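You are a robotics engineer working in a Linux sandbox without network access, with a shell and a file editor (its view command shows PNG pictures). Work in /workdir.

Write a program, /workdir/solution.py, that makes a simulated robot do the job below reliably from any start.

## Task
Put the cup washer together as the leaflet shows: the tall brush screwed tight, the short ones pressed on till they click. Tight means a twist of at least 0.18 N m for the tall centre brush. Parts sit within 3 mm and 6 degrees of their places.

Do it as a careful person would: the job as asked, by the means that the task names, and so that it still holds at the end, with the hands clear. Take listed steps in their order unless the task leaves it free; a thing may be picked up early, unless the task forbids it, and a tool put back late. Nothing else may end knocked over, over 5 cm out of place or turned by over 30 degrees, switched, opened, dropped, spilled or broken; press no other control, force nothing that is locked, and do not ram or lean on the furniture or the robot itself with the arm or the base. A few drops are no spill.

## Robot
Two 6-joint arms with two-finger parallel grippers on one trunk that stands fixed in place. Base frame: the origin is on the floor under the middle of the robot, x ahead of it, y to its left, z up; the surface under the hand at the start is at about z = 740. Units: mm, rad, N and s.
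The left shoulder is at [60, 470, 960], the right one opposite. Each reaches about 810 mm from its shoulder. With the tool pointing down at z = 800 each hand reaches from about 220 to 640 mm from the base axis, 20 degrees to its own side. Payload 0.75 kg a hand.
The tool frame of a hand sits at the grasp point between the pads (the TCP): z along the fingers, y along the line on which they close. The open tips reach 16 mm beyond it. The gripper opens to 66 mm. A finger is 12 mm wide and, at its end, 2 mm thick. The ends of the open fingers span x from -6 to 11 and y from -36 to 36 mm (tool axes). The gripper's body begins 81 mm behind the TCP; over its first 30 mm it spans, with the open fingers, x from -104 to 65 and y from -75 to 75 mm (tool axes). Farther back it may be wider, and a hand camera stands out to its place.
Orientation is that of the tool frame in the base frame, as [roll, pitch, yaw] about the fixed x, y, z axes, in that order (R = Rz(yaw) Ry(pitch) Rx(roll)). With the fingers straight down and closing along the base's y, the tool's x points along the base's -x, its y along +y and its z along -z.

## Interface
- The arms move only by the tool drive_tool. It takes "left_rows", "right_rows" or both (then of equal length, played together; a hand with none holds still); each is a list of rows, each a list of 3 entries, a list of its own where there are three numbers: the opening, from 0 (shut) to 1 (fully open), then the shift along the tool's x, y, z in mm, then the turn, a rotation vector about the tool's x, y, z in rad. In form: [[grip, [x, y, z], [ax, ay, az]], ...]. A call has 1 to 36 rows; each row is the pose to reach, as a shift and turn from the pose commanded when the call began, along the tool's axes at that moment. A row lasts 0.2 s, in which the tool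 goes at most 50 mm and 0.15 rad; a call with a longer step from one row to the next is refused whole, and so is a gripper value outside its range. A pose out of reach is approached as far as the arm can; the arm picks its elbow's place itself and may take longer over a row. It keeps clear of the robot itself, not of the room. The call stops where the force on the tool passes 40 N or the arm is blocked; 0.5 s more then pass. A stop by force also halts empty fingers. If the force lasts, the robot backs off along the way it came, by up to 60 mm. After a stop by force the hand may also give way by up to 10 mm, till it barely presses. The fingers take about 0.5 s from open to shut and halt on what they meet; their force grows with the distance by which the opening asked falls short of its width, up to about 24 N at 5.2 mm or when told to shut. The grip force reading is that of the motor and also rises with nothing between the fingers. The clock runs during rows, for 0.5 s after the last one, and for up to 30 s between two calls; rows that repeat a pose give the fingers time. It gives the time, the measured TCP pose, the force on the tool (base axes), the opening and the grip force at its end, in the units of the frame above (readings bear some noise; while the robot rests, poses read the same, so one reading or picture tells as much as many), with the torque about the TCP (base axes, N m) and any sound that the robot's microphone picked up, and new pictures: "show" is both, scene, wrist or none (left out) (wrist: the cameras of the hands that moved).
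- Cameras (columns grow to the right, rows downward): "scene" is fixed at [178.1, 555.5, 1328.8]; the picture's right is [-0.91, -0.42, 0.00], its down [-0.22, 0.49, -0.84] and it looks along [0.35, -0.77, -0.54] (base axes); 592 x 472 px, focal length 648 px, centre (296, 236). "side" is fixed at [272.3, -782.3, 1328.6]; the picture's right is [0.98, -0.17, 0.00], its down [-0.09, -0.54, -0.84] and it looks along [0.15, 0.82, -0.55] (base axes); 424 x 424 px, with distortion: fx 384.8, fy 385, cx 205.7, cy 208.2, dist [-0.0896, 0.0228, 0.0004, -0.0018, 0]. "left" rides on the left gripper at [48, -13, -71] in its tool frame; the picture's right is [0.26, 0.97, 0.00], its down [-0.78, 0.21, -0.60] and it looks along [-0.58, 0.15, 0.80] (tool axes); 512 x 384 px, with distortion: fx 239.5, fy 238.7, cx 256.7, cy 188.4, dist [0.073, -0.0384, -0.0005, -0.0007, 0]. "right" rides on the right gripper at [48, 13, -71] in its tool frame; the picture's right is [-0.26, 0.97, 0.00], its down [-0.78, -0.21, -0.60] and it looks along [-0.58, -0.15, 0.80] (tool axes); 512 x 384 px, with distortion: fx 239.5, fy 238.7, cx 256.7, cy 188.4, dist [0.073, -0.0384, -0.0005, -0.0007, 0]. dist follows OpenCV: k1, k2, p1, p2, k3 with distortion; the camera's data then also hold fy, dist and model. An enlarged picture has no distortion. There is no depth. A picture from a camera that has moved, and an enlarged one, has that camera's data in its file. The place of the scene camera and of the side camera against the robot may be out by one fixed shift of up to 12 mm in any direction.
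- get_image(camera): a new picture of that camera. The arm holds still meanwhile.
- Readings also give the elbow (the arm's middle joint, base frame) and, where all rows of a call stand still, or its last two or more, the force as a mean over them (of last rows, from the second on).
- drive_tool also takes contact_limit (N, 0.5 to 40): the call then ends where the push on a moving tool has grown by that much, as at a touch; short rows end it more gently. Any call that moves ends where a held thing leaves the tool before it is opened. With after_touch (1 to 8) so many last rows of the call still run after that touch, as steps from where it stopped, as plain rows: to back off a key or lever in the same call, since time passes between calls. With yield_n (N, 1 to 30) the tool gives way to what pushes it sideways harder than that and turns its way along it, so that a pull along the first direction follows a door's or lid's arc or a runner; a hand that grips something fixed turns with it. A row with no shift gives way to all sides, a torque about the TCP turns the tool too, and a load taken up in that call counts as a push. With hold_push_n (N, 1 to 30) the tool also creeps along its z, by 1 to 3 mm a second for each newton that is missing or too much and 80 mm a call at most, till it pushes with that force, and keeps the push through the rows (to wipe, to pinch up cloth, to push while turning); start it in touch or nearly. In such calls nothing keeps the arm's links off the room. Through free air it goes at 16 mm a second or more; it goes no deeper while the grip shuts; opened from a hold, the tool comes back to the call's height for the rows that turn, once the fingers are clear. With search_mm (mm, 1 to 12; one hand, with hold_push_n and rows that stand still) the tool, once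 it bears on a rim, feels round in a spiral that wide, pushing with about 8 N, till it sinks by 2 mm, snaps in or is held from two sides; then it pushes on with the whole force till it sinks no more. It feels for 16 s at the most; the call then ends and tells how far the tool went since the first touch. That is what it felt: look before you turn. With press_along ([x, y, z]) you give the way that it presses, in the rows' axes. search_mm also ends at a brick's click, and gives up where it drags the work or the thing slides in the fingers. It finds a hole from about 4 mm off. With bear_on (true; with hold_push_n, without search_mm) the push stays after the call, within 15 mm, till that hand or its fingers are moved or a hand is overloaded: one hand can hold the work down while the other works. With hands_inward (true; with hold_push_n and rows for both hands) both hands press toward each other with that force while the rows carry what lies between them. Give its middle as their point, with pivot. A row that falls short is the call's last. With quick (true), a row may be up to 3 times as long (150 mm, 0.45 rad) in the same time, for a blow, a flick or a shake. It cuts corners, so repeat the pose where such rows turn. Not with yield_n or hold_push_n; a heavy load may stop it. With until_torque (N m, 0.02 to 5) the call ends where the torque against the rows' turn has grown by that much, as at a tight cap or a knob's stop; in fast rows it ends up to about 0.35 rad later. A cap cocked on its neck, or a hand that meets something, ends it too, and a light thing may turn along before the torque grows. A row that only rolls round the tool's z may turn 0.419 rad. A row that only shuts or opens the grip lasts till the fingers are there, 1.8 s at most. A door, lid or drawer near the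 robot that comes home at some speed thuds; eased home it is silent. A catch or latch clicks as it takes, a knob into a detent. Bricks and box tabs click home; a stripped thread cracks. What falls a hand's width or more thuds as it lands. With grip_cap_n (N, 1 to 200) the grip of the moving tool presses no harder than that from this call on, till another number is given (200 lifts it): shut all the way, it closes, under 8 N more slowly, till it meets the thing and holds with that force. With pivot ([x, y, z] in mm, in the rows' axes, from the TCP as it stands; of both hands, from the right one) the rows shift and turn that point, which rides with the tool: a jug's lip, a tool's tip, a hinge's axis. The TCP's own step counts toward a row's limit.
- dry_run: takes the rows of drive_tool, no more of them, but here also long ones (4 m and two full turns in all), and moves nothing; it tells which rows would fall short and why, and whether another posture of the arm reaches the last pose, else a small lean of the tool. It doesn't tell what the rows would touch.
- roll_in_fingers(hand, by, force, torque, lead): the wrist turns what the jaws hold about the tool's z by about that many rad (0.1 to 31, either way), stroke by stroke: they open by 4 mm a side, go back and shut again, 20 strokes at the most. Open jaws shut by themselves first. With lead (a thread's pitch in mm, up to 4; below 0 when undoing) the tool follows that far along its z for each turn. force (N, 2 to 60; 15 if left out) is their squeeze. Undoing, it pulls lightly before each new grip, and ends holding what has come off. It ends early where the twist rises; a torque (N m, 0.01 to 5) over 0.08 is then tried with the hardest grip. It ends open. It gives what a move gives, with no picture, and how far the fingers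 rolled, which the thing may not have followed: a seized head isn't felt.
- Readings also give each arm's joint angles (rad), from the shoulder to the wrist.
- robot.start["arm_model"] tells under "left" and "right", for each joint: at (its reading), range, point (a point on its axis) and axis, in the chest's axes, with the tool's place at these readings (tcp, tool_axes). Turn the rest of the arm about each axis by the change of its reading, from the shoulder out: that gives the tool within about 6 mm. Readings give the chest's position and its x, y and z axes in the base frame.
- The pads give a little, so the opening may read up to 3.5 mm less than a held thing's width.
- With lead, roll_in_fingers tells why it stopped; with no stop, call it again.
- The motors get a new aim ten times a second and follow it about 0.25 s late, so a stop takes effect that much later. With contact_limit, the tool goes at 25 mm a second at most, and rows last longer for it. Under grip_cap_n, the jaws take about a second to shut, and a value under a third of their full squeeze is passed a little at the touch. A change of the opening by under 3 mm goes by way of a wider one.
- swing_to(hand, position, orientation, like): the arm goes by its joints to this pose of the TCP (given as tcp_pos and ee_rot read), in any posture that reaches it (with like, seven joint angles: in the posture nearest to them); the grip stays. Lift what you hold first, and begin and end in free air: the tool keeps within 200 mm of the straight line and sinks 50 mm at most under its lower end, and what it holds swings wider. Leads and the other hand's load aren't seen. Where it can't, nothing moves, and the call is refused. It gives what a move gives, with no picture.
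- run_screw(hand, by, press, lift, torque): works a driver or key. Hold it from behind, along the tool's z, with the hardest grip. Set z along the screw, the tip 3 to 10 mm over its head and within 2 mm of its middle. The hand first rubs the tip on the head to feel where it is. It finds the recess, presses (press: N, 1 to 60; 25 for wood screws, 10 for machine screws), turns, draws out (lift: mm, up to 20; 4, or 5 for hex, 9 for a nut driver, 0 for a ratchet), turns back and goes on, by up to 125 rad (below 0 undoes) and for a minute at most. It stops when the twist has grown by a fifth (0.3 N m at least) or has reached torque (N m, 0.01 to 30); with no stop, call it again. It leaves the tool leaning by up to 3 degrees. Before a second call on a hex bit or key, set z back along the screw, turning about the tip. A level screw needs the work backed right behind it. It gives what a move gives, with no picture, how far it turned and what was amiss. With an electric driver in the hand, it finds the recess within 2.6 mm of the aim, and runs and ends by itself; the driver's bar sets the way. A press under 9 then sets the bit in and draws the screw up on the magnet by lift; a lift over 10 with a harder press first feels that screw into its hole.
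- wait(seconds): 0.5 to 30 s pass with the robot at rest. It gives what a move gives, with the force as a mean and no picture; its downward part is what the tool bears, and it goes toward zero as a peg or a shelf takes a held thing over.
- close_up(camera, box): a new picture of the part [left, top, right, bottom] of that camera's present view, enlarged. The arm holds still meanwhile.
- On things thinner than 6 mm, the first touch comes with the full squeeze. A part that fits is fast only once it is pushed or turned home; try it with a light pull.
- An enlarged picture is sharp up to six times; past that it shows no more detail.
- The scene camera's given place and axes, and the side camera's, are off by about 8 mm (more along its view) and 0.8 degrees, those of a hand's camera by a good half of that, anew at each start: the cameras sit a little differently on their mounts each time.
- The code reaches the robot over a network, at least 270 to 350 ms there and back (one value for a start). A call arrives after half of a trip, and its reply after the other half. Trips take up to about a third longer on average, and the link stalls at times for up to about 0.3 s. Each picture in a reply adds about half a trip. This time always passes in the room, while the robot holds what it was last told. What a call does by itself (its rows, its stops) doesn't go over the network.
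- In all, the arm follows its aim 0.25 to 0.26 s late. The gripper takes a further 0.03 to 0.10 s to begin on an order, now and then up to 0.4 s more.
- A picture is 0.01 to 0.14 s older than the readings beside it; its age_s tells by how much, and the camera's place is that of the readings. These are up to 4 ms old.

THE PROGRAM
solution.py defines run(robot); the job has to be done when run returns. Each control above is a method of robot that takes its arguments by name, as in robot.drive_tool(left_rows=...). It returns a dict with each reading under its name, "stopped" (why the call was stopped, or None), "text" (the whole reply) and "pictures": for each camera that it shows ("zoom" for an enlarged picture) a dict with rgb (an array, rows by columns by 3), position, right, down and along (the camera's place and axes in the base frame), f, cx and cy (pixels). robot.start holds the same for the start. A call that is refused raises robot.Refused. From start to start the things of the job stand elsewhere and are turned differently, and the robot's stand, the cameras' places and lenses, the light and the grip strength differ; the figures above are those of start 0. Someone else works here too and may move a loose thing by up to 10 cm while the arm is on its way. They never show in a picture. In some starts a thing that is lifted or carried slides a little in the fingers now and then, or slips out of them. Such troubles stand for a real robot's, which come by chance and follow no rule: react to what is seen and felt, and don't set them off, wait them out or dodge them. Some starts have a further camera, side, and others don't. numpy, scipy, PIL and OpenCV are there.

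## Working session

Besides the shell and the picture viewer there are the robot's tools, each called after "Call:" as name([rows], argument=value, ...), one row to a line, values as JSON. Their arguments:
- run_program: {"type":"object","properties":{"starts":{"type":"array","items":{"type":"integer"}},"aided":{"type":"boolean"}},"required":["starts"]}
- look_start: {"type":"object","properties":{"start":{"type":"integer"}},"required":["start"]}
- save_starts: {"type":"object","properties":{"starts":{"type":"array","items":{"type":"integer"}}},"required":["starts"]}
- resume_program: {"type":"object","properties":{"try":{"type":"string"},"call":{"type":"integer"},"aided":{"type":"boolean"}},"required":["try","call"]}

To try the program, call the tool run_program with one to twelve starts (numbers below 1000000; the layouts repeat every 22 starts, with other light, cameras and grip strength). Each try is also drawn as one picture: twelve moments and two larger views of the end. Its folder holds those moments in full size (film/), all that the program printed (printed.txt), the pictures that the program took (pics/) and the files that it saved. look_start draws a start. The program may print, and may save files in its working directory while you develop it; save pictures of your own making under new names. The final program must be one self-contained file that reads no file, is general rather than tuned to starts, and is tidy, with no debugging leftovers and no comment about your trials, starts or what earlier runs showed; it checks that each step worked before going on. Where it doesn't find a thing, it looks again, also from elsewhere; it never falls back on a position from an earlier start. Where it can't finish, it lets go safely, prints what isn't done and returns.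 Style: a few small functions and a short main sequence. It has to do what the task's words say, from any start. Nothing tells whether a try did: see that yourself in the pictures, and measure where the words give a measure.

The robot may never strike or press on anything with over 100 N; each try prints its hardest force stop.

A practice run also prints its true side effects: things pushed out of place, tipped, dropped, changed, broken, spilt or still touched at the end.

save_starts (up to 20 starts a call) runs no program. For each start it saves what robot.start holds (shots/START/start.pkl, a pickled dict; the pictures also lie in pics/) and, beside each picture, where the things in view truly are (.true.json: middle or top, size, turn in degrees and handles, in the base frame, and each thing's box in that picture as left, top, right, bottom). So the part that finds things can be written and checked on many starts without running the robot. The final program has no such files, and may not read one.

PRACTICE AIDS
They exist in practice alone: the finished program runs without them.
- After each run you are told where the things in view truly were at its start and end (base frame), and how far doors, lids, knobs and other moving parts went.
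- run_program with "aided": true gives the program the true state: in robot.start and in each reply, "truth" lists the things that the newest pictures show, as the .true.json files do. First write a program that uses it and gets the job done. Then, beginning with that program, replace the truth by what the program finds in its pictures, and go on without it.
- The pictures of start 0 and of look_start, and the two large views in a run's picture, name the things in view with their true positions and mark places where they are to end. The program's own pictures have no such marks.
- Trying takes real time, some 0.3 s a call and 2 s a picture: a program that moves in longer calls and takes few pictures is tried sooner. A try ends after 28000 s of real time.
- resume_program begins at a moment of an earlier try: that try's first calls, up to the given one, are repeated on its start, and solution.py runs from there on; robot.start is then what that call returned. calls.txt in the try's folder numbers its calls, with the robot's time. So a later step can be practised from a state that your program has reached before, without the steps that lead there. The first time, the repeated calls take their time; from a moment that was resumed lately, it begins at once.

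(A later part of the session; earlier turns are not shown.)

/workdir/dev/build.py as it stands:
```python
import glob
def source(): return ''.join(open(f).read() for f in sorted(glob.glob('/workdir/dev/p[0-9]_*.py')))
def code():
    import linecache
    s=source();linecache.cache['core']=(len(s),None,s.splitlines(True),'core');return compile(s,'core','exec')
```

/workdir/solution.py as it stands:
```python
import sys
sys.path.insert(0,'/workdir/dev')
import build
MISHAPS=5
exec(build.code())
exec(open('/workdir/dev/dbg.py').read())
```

```bash
cd /workdir && cat dev/p2_see.py
```

```text
# ------------------------------------------------------------------- parts

NOTHING, BLUE, METAL, DARK, DARK_BRISTLE, PALE_BRISTLE, HOLE = range(7)
NAMES = {"foot": "foot", "pan": "splash pan", "tall": "tall brush", "short": "short brush", "ring": "tie ring"}
PINS = np.array([[54, 0], [0, 54], [-54, 0], [0, -54]])
ORDER = "pan", "tall", "short", "short", "short", "short", "ring"
SEAT_HEIGHT = {"pan": 16, "tall": 20, "short": 20, "ring": 116}

# Each part is a set of upright tubes: x, y, inner radius, outer radius, bottom, top, material.
SHAPES = {kind: np.array(tubes, float) for kind, tubes in {
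    "foot": [(0, 0, 0, 85, 13.5, 14, METAL), (0, 0, 0, 83, 13.6, 16, METAL), (0, 0, 0, 3.8, 16, 32.5, METAL)]
    + [(*p, 0, 5, 16, 35, METAL) for p in PINS] + [(*p, 0, 3, 30, 37, METAL) for p in PINS],
    "pan": [(0, 0, 76, 80, 0, 18, BLUE), (0, 0, 0, 76, 0, 4, BLUE)] + [(*p, 0, 6, 0, 4, HOLE) for p in [*PINS, (0, 0)]],
    "ring": [(0, 0, 50.8, 56.8, 0, 12, BLUE)]
    + [(*p, 7.5, 11.5, 0, 12, BLUE) for p in PINS] + [(*p, 0, 7.5, 0, 12, HOLE) for p in PINS],
    "tall": [(0, 0, 0, 12, 0, 20, BLUE), (0, 0, 0, 26, 18, 120, PALE_BRISTLE),
             (0, 0, 0, 13.7, 125, 145.5, BLUE), (0, 0, 0, 12.2, 140, 147, BLUE)],
    "short": [(0, 0, 0, 11, 0, 24, DARK), (0, 0, 0, 18.5, 24, 88, DARK_BRISTLE), (0, 0, 0, 10, 92, 96, DARK),
              (0, 0, 0, 6.5, 96, 113.3, DARK), (0, 0, 0, 3.8, 110, 116, DARK)],
}.items()}

# How far a part may be from where it is first taken to be: along and about its x, y and z.
FLAT = 20, 20, .3, .003, .003, .2
UPRIGHT = 20, 20, 6, .005, .005, .01
ANYHOW = 20, 20, 20, .2, .2, .2
SETTLED = 3, 3, .5, .003, .003, .01
IN_HAND = (2, 2, 2, .02, .02, .02), (1, 1, 1, .003, .003, .003)


class Part(Unknown):
    """A part; its unknowns are how it is shifted and turned from where it was taken to be."""

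    def __init__(self, kind, T, spread=FLAT, tubes=None):
        self.kind, self.tubes = kind, SHAPES[kind] if tubes is None else tubes
        self.put(T, spread)

    def put(self, T, spread):
        super().__init__(spread)
        self.guess = T

    @property
    def T(self):
        return self.guess @ nudge(self.x)

    @property
    def middle(self):
        return apply(self.T, self.tubes[:, 5].max() / 2 * Z)

    @property
    def lying(self):
        return self.T[2, 2] < .8

    @property
    def radius(self):
        return (norm(self.tubes[:, :2], axis=1) + self.tubes[:, 3]).max()

    def rims(self):
        """Points round the ends of its tubes, in its own frame."""
        return np.array([[x + r * np.cos(a), y + r * np.sin(a), z] for x, y, _, r, *ends, _ in self.tubes
                         for z in ends for a in np.arange(0, 6.2, min(1, 12 / r))])

    def distance(self, points):
        """How far each point is from the part, its hollows counted as solid."""
        p = apply(inv(self.T), points)[..., None, :]
        x, y, _, radius, low, high, _ = self.tubes.T
        return np.maximum(np.hypot(p[..., 0] - x, p[..., 1] - y) - radius, np.maximum(low - p[..., 2], p[..., 2] - high)).min(-1)

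    def gap(self, points):
        """How far each point is from the part, as seen from above."""
        spine = apply(self.T, np.linspace(.15, .85, 4)[:, None] * self.tubes[:, 5].max() * Z)
        return norm(points[..., None, :2] - spine[:, :2], axis=-1).min(-1) - self.radius


def free_seats(washer, kind):
    """The poses on the foot that are still open to a kind of part."""
    places = [pin for pin in PINS if washer.distance(apply(washer.T, np.r_[pin, 70])) > 0] if kind == "short" else [(0, 0)]
    return [washer.T @ pose([*place, SEAT_HEIGHT[kind]]) for place in places]


def finger_points(width, side):
    """Points on one finger, in the tool frame."""
    z = np.linspace(16, -81, 13)
    rear, front, depth = (np.interp(-z, [-16, 0, 45, 81], sizes)
                          for sizes in ([-6, -7, -14, -20], [6, 8, 17, 22], [2, 9, 33, 42]))
    return np.vstack([np.c_[x, side * (width / 2 + y), z] for x in (rear, 0 * z, front) for y in (0 * z, depth / 2, depth)])


@lru_cache
def hand_points(width):
    """Points on the fingers, the gripper's body with its camera, and the wrist."""
    body = product(np.linspace(-104, 70, 13), np.linspace(-75, 75, 11), (-78, -115))
    wrist = product((-45, 0, 45), (-45, 0, 45), (-150, -190, -230))
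    return np.vstack([finger_points(width, -1), finger_points(width, 1), *body, *wrist])


def tube_span(origin, rays, radius):
    a = (rays[..., :2]**2).sum(-1) + 1e-12
    b = (origin * rays[..., :2]).sum(-1)
    square = b * b - a * ((origin**2).sum(-1) - radius**2)
    root = np.sqrt(np.where(square > 0, square, np.nan))
    return (-b - root) / a, (-b + root) / a


def cast(origin, rays, parts):
    """Depth and material of the first part that each ray meets."""
    depth, material = np.full(len(rays), np.inf), np.zeros(len(rays), int)
    for part in parts:
        tubes, o, d = part.tubes, apply(inv(part.T), origin), (rays @ part.T[:3, :3])[:, None]
        ends = (tubes[:, 4:6].T[:, None] - o[2]) / (d[..., 2] + 1e-12)
        enter, leave = tube_span(o[:2] - tubes[:, :2], d, tubes[:, 3])
        enter, leave = np.maximum(enter, ends.min(0)), np.minimum(leave, ends.max(0))
        bore_in, bore_out = tube_span(o[:2] - tubes[:, :2], d, tubes[:, 2])
        hit = np.where((bore_in < enter) & (enter < bore_out), bore_out, enter)
        for k in np.flatnonzero(tubes[:, 6] == HOLE):
            hit = np.where((enter[:, [k]] - 1e-6 < hit) & (hit < leave[:, [k]]), leave[:, [k]], hit)
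        hit = np.where((0 < hit) & (hit < leave - 1e-6), hit, np.inf)
        material = np.where(hit.min(1) < depth, tubes[hit.argmin(1), 6].astype(int), material)
        depth = np.minimum(depth, hit.min(1))
    return depth, material


def outline(part, view):
    """Points on a part's rims and flanks, in its own frame, and the edges' directions there."""
    eye, rows = apply(inv(part.T), view.T[:3, 3]), []
    for x, y, inner, outer, low, high, material in part.tubes:
        step = np.clip(5 * norm(eye - [x, y, high]) / view.f, outer / 20, outer / 3)
        for r, z in product({inner, outer} - {0}, (low, high)):
            a = np.arange(0, 2 * np.pi, step / r)
            rows.append(np.c_[x + r * np.cos(a), y + r * np.sin(a), z + 0 * a, -np.sin(a), np.cos(a), 0 * a])
        away = np.hypot(eye[0] - x, eye[1] - y)
        for side in (-1, 1) if away > outer and material != HOLE else ():
            a = np.arctan2(eye[1] - y, eye[0] - x) + side * np.arccos(outer / away)
            rows += [[x + outer * np.cos(a), y + outer * np.sin(a), z, *Z] for z in np.arange(low, high - 2, 1.5 * step)]
    return np.hsplit(np.vstack(rows), 2)


# ---------------------------------------------------------------- pictures

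# How far (mm) edges are sought in the successive rounds of a fit.
WIDE, NARROW = (12, 8, 5) * 3 + (3, 1.5), (3, 2, 1.4)


def sample(image, pixels):
    flat = pixels.astype(np.float32).reshape(len(pixels), -1, 2)
    return np.float32(cv2.remap(image, flat, None, cv2.INTER_LINEAR)).reshape(pixels.shape[:-1] + image.shape[2:])


def shades(rgb):
    """How blue, how green (the table), how light a grey and how dark a colour is, each from 0 to 1."""
    r, g, b = np.moveaxis(np.log(rgb + np.float32(4)), -1, 0)
    light, tinge = (r + g + b) / 3, g - (r + b) / 2
    blue = np.clip((b - r - tinge - .15) / .25, 0, 1)
    green = np.clip((np.minimum(tinge, g - r) - .06) / .08, 0, 1) * (1 - blue)
    grey = 1 - blue - green
    return blue, green, grey * np.clip((light - 3.3) / .3, 0, 1), grey * np.clip((4.9 - light) / 1.4, 0, 1)


def balanced(rgb, casts):
    """The picture without its camera's colour cast, of which the green table gives one more sample."""
    logs = np.log(rgb[(rgb.min(2) > 55) & (rgb.max(2) < 230)][::7] + 4.0)
    hues = logs - logs.mean(1, keepdims=True)
    if (hues[:, 1] > .05).sum() > 1000:
        casts.append(np.median(hues[hues[:, 1] > .05], 0) - [-.055, .11, -.055])
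    return np.uint8(np.clip(rgb / np.exp(np.median(casts or [0], 0)), 0, 255).round())


class View(Unknown):
    """A hand camera's picture, optionally enlarged about a ball in space."""

    def __init__(self, arm, centre=None, radius=0):
        super().__init__([.4] * 3 + [.0015] * 3)
        self.arm, self.q, self.edges = arm, arm.joints(), {}
        self.place()
        self.sway = np.array([twist(self.back @ arm.eye(self.q, arm.x + d)) for d in np.diag(arm.spread / 10)]).T
        self.sway /= arm.spread / 10
        picture = arm.robot.close_up(camera=arm.name, box=self.box(centre, radius))["pictures"]["zoom"]
        self.f, self.centre = picture["f"], np.array([picture["cx"], picture["cy"]]) - .5
        self.rgb = balanced(cv2.GaussianBlur(np.float32(picture["rgb"]), (0, 0), .8), arm.casts)
        self.open = np.ones(self.rgb.shape[:2], np.uint8)
        for side in (-1, 1):
            corners = apply(inv(arm.mount @ nudge(arm.x[10:])), finger_points(arm.width(), side))
            cv2.fillConvexPoly(self.open, cv2.convexHull(np.int32(self.pixels(corners))), 0)
        self.open = cv2.erode(self.open, np.ones((9, 9)))

    def box(self, centre, radius):
        lens = self.arm.robot.start["pictures"][self.arm.name]
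        size = np.array(lens["rgb"].shape[1::-1])
        if centre is None:
            return [0, 0, *size.tolist()]
        x, y, z = apply(self.back, centre)
        half = size / 2 * np.clip(2 * radius * lens["f"] / z / size[1], .25, 1)
        middle = np.clip(np.array([x, y]) / z * lens["f"] + size / 2, half, size - half)
        return np.r_[middle - half, middle + half].round().tolist()

    def place(self):
        self.T = self.arm.eye(self.q, self.arm.x) @ nudge(self.x)
        self.back = inv(self.T)

    def pixels(self, points):
        return points[..., :2] / np.maximum(points[..., 2:], 3) * self.f + self.centre

    def rays(self, pixels):
        return np.c_[(pixels - self.centre) / self.f, np.ones(len(pixels))] @ self.T[:3, :3].T

    def shades_at(self, points):
        """The shades seen toward points in space, and whether each point is in sight."""
        pixels = self.pixels(apply(self.back, points))
        return shades(sample(self.rgb, pixels)), sample(self.open, pixels)


class Edges:
    """Points of a part that lie on lines in a picture, and how they move with the arm, the view and the part."""

    def __init__(self, view, part, points, pixels, normal, strength=None, share=None, sought=None):
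        self.view, self.part, self.points, self.pixels, self.normal = view, part, points, pixels, normal
        self.strength, self.share, self.sought = strength, share, sought
        M = view.back @ part.T
        seen = apply(M, points)
        pull = np.c_[normal, -(normal * seen[:, :2]).sum(1) / seen[:, 2]] * view.f / seen[:, 2:]
        by_view, local = -np.c_[pull, np.cross(seen, pull)], pull @ M[:3, :3]
        self.slopes = {view.arm: by_view @ view.sway, view: by_view, part: np.c_[local, np.cross(points, local)]}

    def misfit(self):
        seen = apply(self.view.back @ self.part.T, self.points)
        return ((self.view.pixels(seen) - self.pixels) * self.normal).sum(1)


def visible_edges(view, part, parts, creases):
    """Outline points in sight: their pixels, outward normals, and the materials before and behind."""
    points, along = outline(part, view)
    seen = apply(view.back @ part.T, points)
    pixels = view.pixels(seen)
    normal = (view.pixels(apply(view.back @ part.T, points + .01 * along)) - pixels)[:, ::-1] * [1, -1] + 1e-12
    normal /= norm(normal, axis=1)[:, None]
    hair = normal * .05 * view.f / seen[:, 2:]
    (near, fore), (far, back) = (cast(view.T[:3, 3], view.rays(pixels + s * hair), parts) for s in (-1, 1))
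    flip = far < near
    normal[flip] *= -1
    fore, back = np.where(flip, [back, fore], [fore, back])
    sharp = np.where(fore == back, creases & (fore < DARK), (fore <= DARK) | (fore == DARK_BRISTLE) & (back < DARK))
    keep = (np.abs(np.minimum(near, far) - seen[:, 2]) < 4) & sharp & (sample(view.open, pixels) > 0)
    return [a[keep] for a in (points, pixels, normal, fore, back)]


def likeness(rgb, fore, back):
    """How well the colours 3 px before and behind each step of a line suit an edge's materials."""
    blue, green, grey, dark = shades(rgb)
    inner, outer, neutral = np.s_[:, :-6], np.s_[:, 6:], 1 - blue - green
    change = np.log((rgb[inner] + 4) / (rgb[outer] + 4))
    fore, back = fore[:, None], back[:, None]
    return np.select(
        [(fore == BLUE) & (back == BLUE), fore == BLUE, fore == DARK_BRISTLE, back == BLUE,
         (fore == METAL) & (back == NOTHING), back == DARK_BRISTLE, fore == DARK],
        [blue[inner] * blue[outer], (blue[inner] - blue[outer]) * np.maximum(green + grey, back > BLUE)[outer],
         dark[inner] - dark[outer], blue[outer] - blue[inner], green[outer] - green[inner],
         neutral[inner] * np.minimum(2 * change.mean(2), 1),
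         np.minimum(neutral, (210 - rgb[..., 1]) / 80)[inner] * np.minimum(2 * norm(change, axis=2), 1)],
        neutral[inner])


def match(view, part, parts, reach):
    """Seek the part's edges in a picture, up to reach (mm) from where they are expected."""
    points, pixels, normal, fore, back = visible_edges(view, part, parts, reach <= 3)
    view.edges.pop(part, None)
    if len(points) < 8:
        return
    span = max(2, reach * view.f / norm(part.middle - view.T[:3, 3]))
    steps = np.arange(-int(span) - 4, int(span) + 5)
    line = pixels[:, None] + steps[:, None] * normal[:, None]
    rgb = sum(sample(view.rgb, line + normal[:, None, ::-1] * [s, -s]) for s in (-1.5, 0, 1.5)) / 3
    sight = sample(view.open, line)
    fits = likeness(rgb, fore, back) * sight[:, :-6] * sight[:, 6:]
    slope = norm(rgb[:, 2:] - rgb[:, :-2], axis=2)
    left, peak, right = slope[:, 1:-3], slope[:, 2:-2], slope[:, 3:-1]
    score = fits * (fits > .25) * (peak >= left) * (peak > right) * (peak > 4) * np.sqrt(peak)
    best = np.arange(len(line)), (score * np.exp(-.5 * (steps[3:-3] / span)**2)).argmax(1)
    shift = steps[3:-3] + .5 * (right - left) / np.maximum(2 * peak - left - right, 1e-6)
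    share = (fore != back) * np.where(fore == DARK_BRISTLE, .5, 1)
    edges = points, pixels + shift[best][:, None] * normal, normal, score[best], share
    view.edges[part] = Edges(view, part, *(a[score[best] > 0] for a in edges), share.sum())


def adjust(tolerances, free):
    """One robust least-squares step on the free unknowns; tolerances gives each view's, in pixels."""
    ends = np.cumsum([len(u.x) for u in free])
    slots = {u: np.arange(end - len(u.x), end) for u, end in zip(free, ends)}
    x, spread = np.concatenate([u.x for u in free]), np.concatenate([u.spread for u in free])
    prior = 1 / (spread**2 + x**2 / 9)
    H, g = np.diag(prior), prior * x
    for view, tolerance in tolerances.items():
        for edges in view.edges.values():
            error, used = edges.misfit(), [u for u in edges.slopes if u in slots]
            if used:
                J, at = np.hstack([edges.slopes[u] for u in used]), np.concatenate([slots[u] for u in used])
                weight = (30 if edges.strength is None else .25) / (tolerance + error**2 / tolerance)**2
                H[np.ix_(at, at)] += J.T @ (J * weight[:, None])
                g[at] += J.T @ (weight * error)
    step = np.linalg.solve(H, -g)
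    for u in free:
        u.x += step[slots[u]]
    for view in tolerances:
        view.place()


def fit(views, parts, others=(), reaches=(8, 5, 3, 1.5), also=(), earlier=()):
    """Draw parts, and any further unknowns, onto their edges in the views."""
    for reach in reaches:
        for view, part in product(views, parts):
            match(view, part, [*parts, *others], reach)
        for share in (1, .6, .35):
            tolerances = {view: max(.5, share * reach * view.f / 250) for view in views}
            adjust({**dict.fromkeys(earlier, .5), **tolerances}, [*parts, *also])


def support(views, part):
    """The share of a part's outline that the views bear out."""
    hits, asked = 2, 10
    for view in (view for view in views if part in view.edges):
        error = view.edges[part].misfit() * norm(part.middle - view.T[:3, 3]) / view.f
        hits, asked = hits + np.exp(-error**2 / 2) @ view.edges[part].share, asked + view.edges[part].sought
    return hits / asked


# ----------------------------------------------------------- finding things

CELL, LAYERS = 4, np.arange(0, 176, 8)
GRID = np.mgrid[160:840:CELL, -520:400:CELL, 0:1][..., 0].transpose(1, 2, 0) + TABLE * Z


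def lookup(table_map, points):
    cells = np.rint((points - GRID[0, 0])[..., :2] / CELL).astype(int).clip(0, np.subtract(table_map.shape, 1))
    return table_map[cells[..., 0], cells[..., 1]]


def overhead(views, height):
    """Mean shades that the views see at a height over each cell of the table, and how many see it."""
    total, count = 0, 0
    for view in views:
        seen, sight = view.shades_at(GRID + height * Z)
        total, count = total + seen * sight, count + np.float32(sight)
    return np.float32(total / np.maximum(count, 1)), count


def band_mean(image, known, inner, outer, unseen):
    """The image's mean over a ring about each cell; cells out of sight count as the unseen value."""
    r = CELL * np.hypot(*np.mgrid[-26:27, -26:27])
    kernel = np.float32((inner <= r) & (r <= outer))
    return cv2.filter2D(np.where(known, image, np.float32(unseen)), -1, kernel / kernel.sum())


def spot_flat(views, kind):
    """The likeliest place of the foot, the pan or the ring, and its score from 0 to 1."""
    (blue, green, _, _), count = overhead(views, {"foot": 15, "pan": 12, "ring": 8}[kind])
    known = count > 0
    if kind == "foot":
        score = (1 - band_mean(blue + green, known, 0, 80, .7))**4 * band_mean(blue + green, known, 90, 104, .2)
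    elif kind == "pan":
        score = band_mean(blue, known, 0, 78, .3) - band_mean(1 - green, known, 86, 100, .5) / 2
    else:
        score = band_mean(blue, known, 50, 58, .2) - band_mean(1 - green, known, 0, 38, .5)
    return GRID[np.unravel_index(score.argmax(), score.shape)], score.max()


def carve(views):
    """For each cell, the height above which the bare table shows through in at least two views."""
    space, votes = GRID + LAYERS[:, None, None, None] * Z, 0
    for view in views:
        bare = cv2.erode(np.uint8(cv2.blur(shades(view.rgb)[1], (3, 3)) > .6) * view.open, np.ones((7, 7)))
        votes = votes + np.array([sample(bare, layer) for layer in view.pixels(apply(view.back, space))])
    clear = ndimage.binary_opening(votes >= 2, np.ones((1, 3, 3)))
    return 8.0 * (~np.maximum.accumulate(clear)).sum(0)


def spot_brushes(volume, relief, kind):
    """Likely poses of a kind of brush: first standing, then lying."""
    blue, green, _, dark = volume
    body, blue = (ndimage.gaussian_filter(v, (0, 1.3, 1.3)) for v in (dark if kind == "short" else 1 - blue - green, blue))
    mark = body**3 if kind == "short" else blue
    mark = np.maximum(mark - ndimage.gaussian_filter(mark, (0, 7, 7)), 0)
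    on_table = ndimage.distance_transform_edt(relief > 0) * CELL < 40
    length, radius = SHAPES[kind][:, [5, 3]].max(0)
    marked = (-.2, 0, .2) if kind == "short" else (-.43, .43, .43)
    lying = [pose((radius + 35 * np.cos(tilt)) * Z, rot(heading * Z) @ rot(tilt * Y))
             for heading in np.arange(24) * np.pi / 12 for tilt in (1.25, 1.57)]

    def along(volume, T, shares):
        steps = np.rint(apply(T, np.outer(shares, length * Z)) / [-CELL, -CELL, 8]).astype(int)
        return np.prod([np.roll(volume[z], (x, y), (0, 1)) + .05 for x, y, z in steps], 0)

    for poses in ([pose((length / 2 + 4) * Z)], lying):
        scores = np.array([on_table * along(body, T, (-.2, .2)) * along(mark, T, marked) for T in poses])
        for _ in range(9 if kind == "short" else 3):
            k, *cell = np.unravel_index(scores.argmax(), scores.shape)
            T = pose(GRID[tuple(cell)]) @ poses[k] @ pose(-length / 2 * Z)
            yield T
            scores[:, Part(kind, T).gap(GRID) < 12] = 0


def contrast(views, kind, poses):
    """For each pose of a brush, how much more like it the pictures are just within its outline than just outside."""
    tubes, length = SHAPES[kind], SHAPES[kind][:, 5].max()
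    pairs = [(z, z, side * r * (1 - d), side * r * (1 + d), material) for *_, r, low, high, material in tubes
             for z, side, d in product(np.linspace(low + 4, high - 3, 4), (-1, 1), (.25, .5)) if high - low > 10]
    pairs += [(z + inward * d, z - inward * d, t, t, tubes[0, 6])
              for (z, inward), d, t in product(((0, 1), (length, -1)), (3, 6), (-3, 3))]
    z, t, material = np.hsplit(np.array(pairs), [2, 4])
    origin, axis, total, count = poses[:, None, None, :3, 3], poses[:, None, None, :3, 2], 0, 10
    for view in views:
        ray = origin + axis * length / 2 - view.T[:3, 3]
        across = np.cross(axis, ray) / norm(ray, axis=-1, keepdims=True)
        sine = norm(across, axis=-1, keepdims=True)
        (blue, green, _, dark), sight = view.shades_at(origin + axis * z[..., None] + across / sine * t[..., None])
        like = np.select([material == BLUE, material == DARK_BRISTLE, material == DARK],
                         [blue, dark, np.minimum(1 - blue - green, .5 + dark)], 1 - blue - green)
        weight = sight.min(-1) * sine[..., 0, 0]**3
        total, count = total + (like @ [1, -1] * weight).sum(1), count + weight.sum(1)
    return total / count


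def sift(views, kind, T):
    """The pose near T at which a lying brush stands out best, by a narrowing random search."""
    half, chance = pose(SHAPES[kind][:, 5].max() / 2 * Z), np.random.default_rng(0)
    best = [T @ half] * 10
    for spread in np.outer(np.geomspace(9, .7, 12), [1, 1, 1, .03, .03, 0]):
        poses = np.array([*best, *(M @ nudge(chance.normal(0, spread)) for M in best for _ in range(20))])
        scores = contrast(views, kind, poses @ inv(half)) * (poses[:, 2, 3] > TABLE + 17)
        best = poses[scores.argsort()[-10:]]
    x, y, z = best[-1][:3, 2]
    return pose(best[-1][:3, 3], lean(np.arctan2(y, x), np.arccos(-z))) @ inv(half)


def find_turn(views, part, others):
    """The part turned about its axis to where its holes or pins match the pictures best."""
    angles, scores = np.linspace(0, np.pi / 2, 18, endpoint=False), np.zeros(18)
    for view in [view for view in views if view.edges.pop(part, None)]:
        for k, angle in enumerate(angles):
            turned = Part(part.kind, part.T @ spin(angle), FLAT, part.tubes)
            match(view, turned, [turned, *others], 3)
            if turned in view.edges:
                edges = view.edges.pop(turned)
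                scores[k] += edges.strength[norm(edges.points[:, None, :2] - PINS, axis=2).min(1) < 12].sum()
    phase = np.angle(np.maximum(scores - scores.mean(), 0) @ np.exp(4j * angles))
    return Part(part.kind, part.T @ spin(phase / 4), part.spread, part.tubes)


def calibrate(arms, views):
    """Learn the arms' errors from how the pan and the ring appear in many views."""
    marks = []
    for kind in ("pan", "ring"):
        spots = {view: place for view in views for place, score in [spot_flat([view], kind)] if score > .55}
        if spots:
            marks.append(Part(kind, pose(np.median(list(spots.values()), 0)), [50, 50, .3, .003, .003, .2]))
        for view, place in spots.items():
            pixel = view.pixels(apply(view.back, place + 10 * Z))
            view.edges[marks[-1]] = Edges(view, marks[-1], np.array([10 * Z] * 2), np.array([pixel] * 2), np.eye(2))
    for tolerance in (40, 30, 20, 12, 8, 6, 6):
        adjust(dict.fromkeys(views, tolerance), marks + arms)
    fit(views, marks, reaches=(12, 8, 5), also=arms + views)
    marks = [find_turn(views, mark, ()) for mark in marks]
    fit(views, marks, also=arms + views)
    marks += find_flat(views, "foot", SHAPES["foot"], marks)
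    fit(views, marks, reaches=(4, 3, 1.5), also=arms + views)


def find_flat(views, kind, tubes, others, guesses=()):
    """The foot with all that is on it, the pan or the ring, as a list of one part or none."""
    place, _ = spot_flat(views, "pan" if kind == "foot" and BLUE in tubes[:, 6] else kind)
    found = {}
    for spread, guess in product((FLAT, ANYHOW), (pose(place), *guesses)):
        if spread is ANYHOW and max(found.values()) > .33:
            break
        part = Part(kind, guess, spread, tubes)
        fit(views, [part], others, (14, 10, 6))
        T = find_turn(views, part, others).T
        for quarter in range(4 if DARK in tubes[:, 6] else 1):
            part = Part(kind, T @ spin(quarter * np.pi / 2), spread, tubes)
            fit(views, [part], others)
            found[part] = support(views, part) - .03 * (spread is ANYHOW)
    return [max(found, key=found.get)] if max(found.values()) > .22 else []


def find_brushes(views, kind, count, guesses, others):
    """The brushes whose outlines the views bear out best."""
    found, end_for_end = {}, pose(SHAPES[kind][:, 5].max() * Z, rot(np.pi * X))
    for T in guesses:
        sure = [part for part in found if found[part] > .32]
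        if len(sure) == count:
            break
        for M in [T] if T[2, 2] > .8 else [T, T @ end_for_end]:
            part = Part(kind, M, UPRIGHT) if T[2, 2] > .8 else Part(kind, sift(views, kind, M), ANYHOW)
            fit(views, [part], [*others, *sure], NARROW if part.lying else WIDE)
            score, rivals = support(views, part), [other for other in found if other.distance(part.middle) < 12]
            if score > max([.22, *map(found.get, rivals)]) and all(other.distance(part.middle) > 2 for other in others):
                found = {other: found[other] for other in found if other not in rivals} | {part: score}
    return sorted(found, key=found.get, reverse=True)[:count]
```

```bash
cd /workdir && python -c "import sys;sys.path.insert(0,'dev');import build;open('solution.py','w').write(build.source())" && cmp solution.py dev/v022.py; python -m pyflakes solution.py 2>&1 | head; grep -n "open(\|import " solution.py; python -c "import ast;ast.parse(open('solution.py').read())"
```

```text
python3.13: No module named pyflakes
2:from collections import namedtuple
3:from contextlib import suppress
4:from functools import lru_cache
5:from itertools import product
7:import cv2
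8:import numpy as np
9:from numpy.linalg import inv, norm
10:from scipy import ndimage
11:from scipy.spatial.transform import Rotation
```

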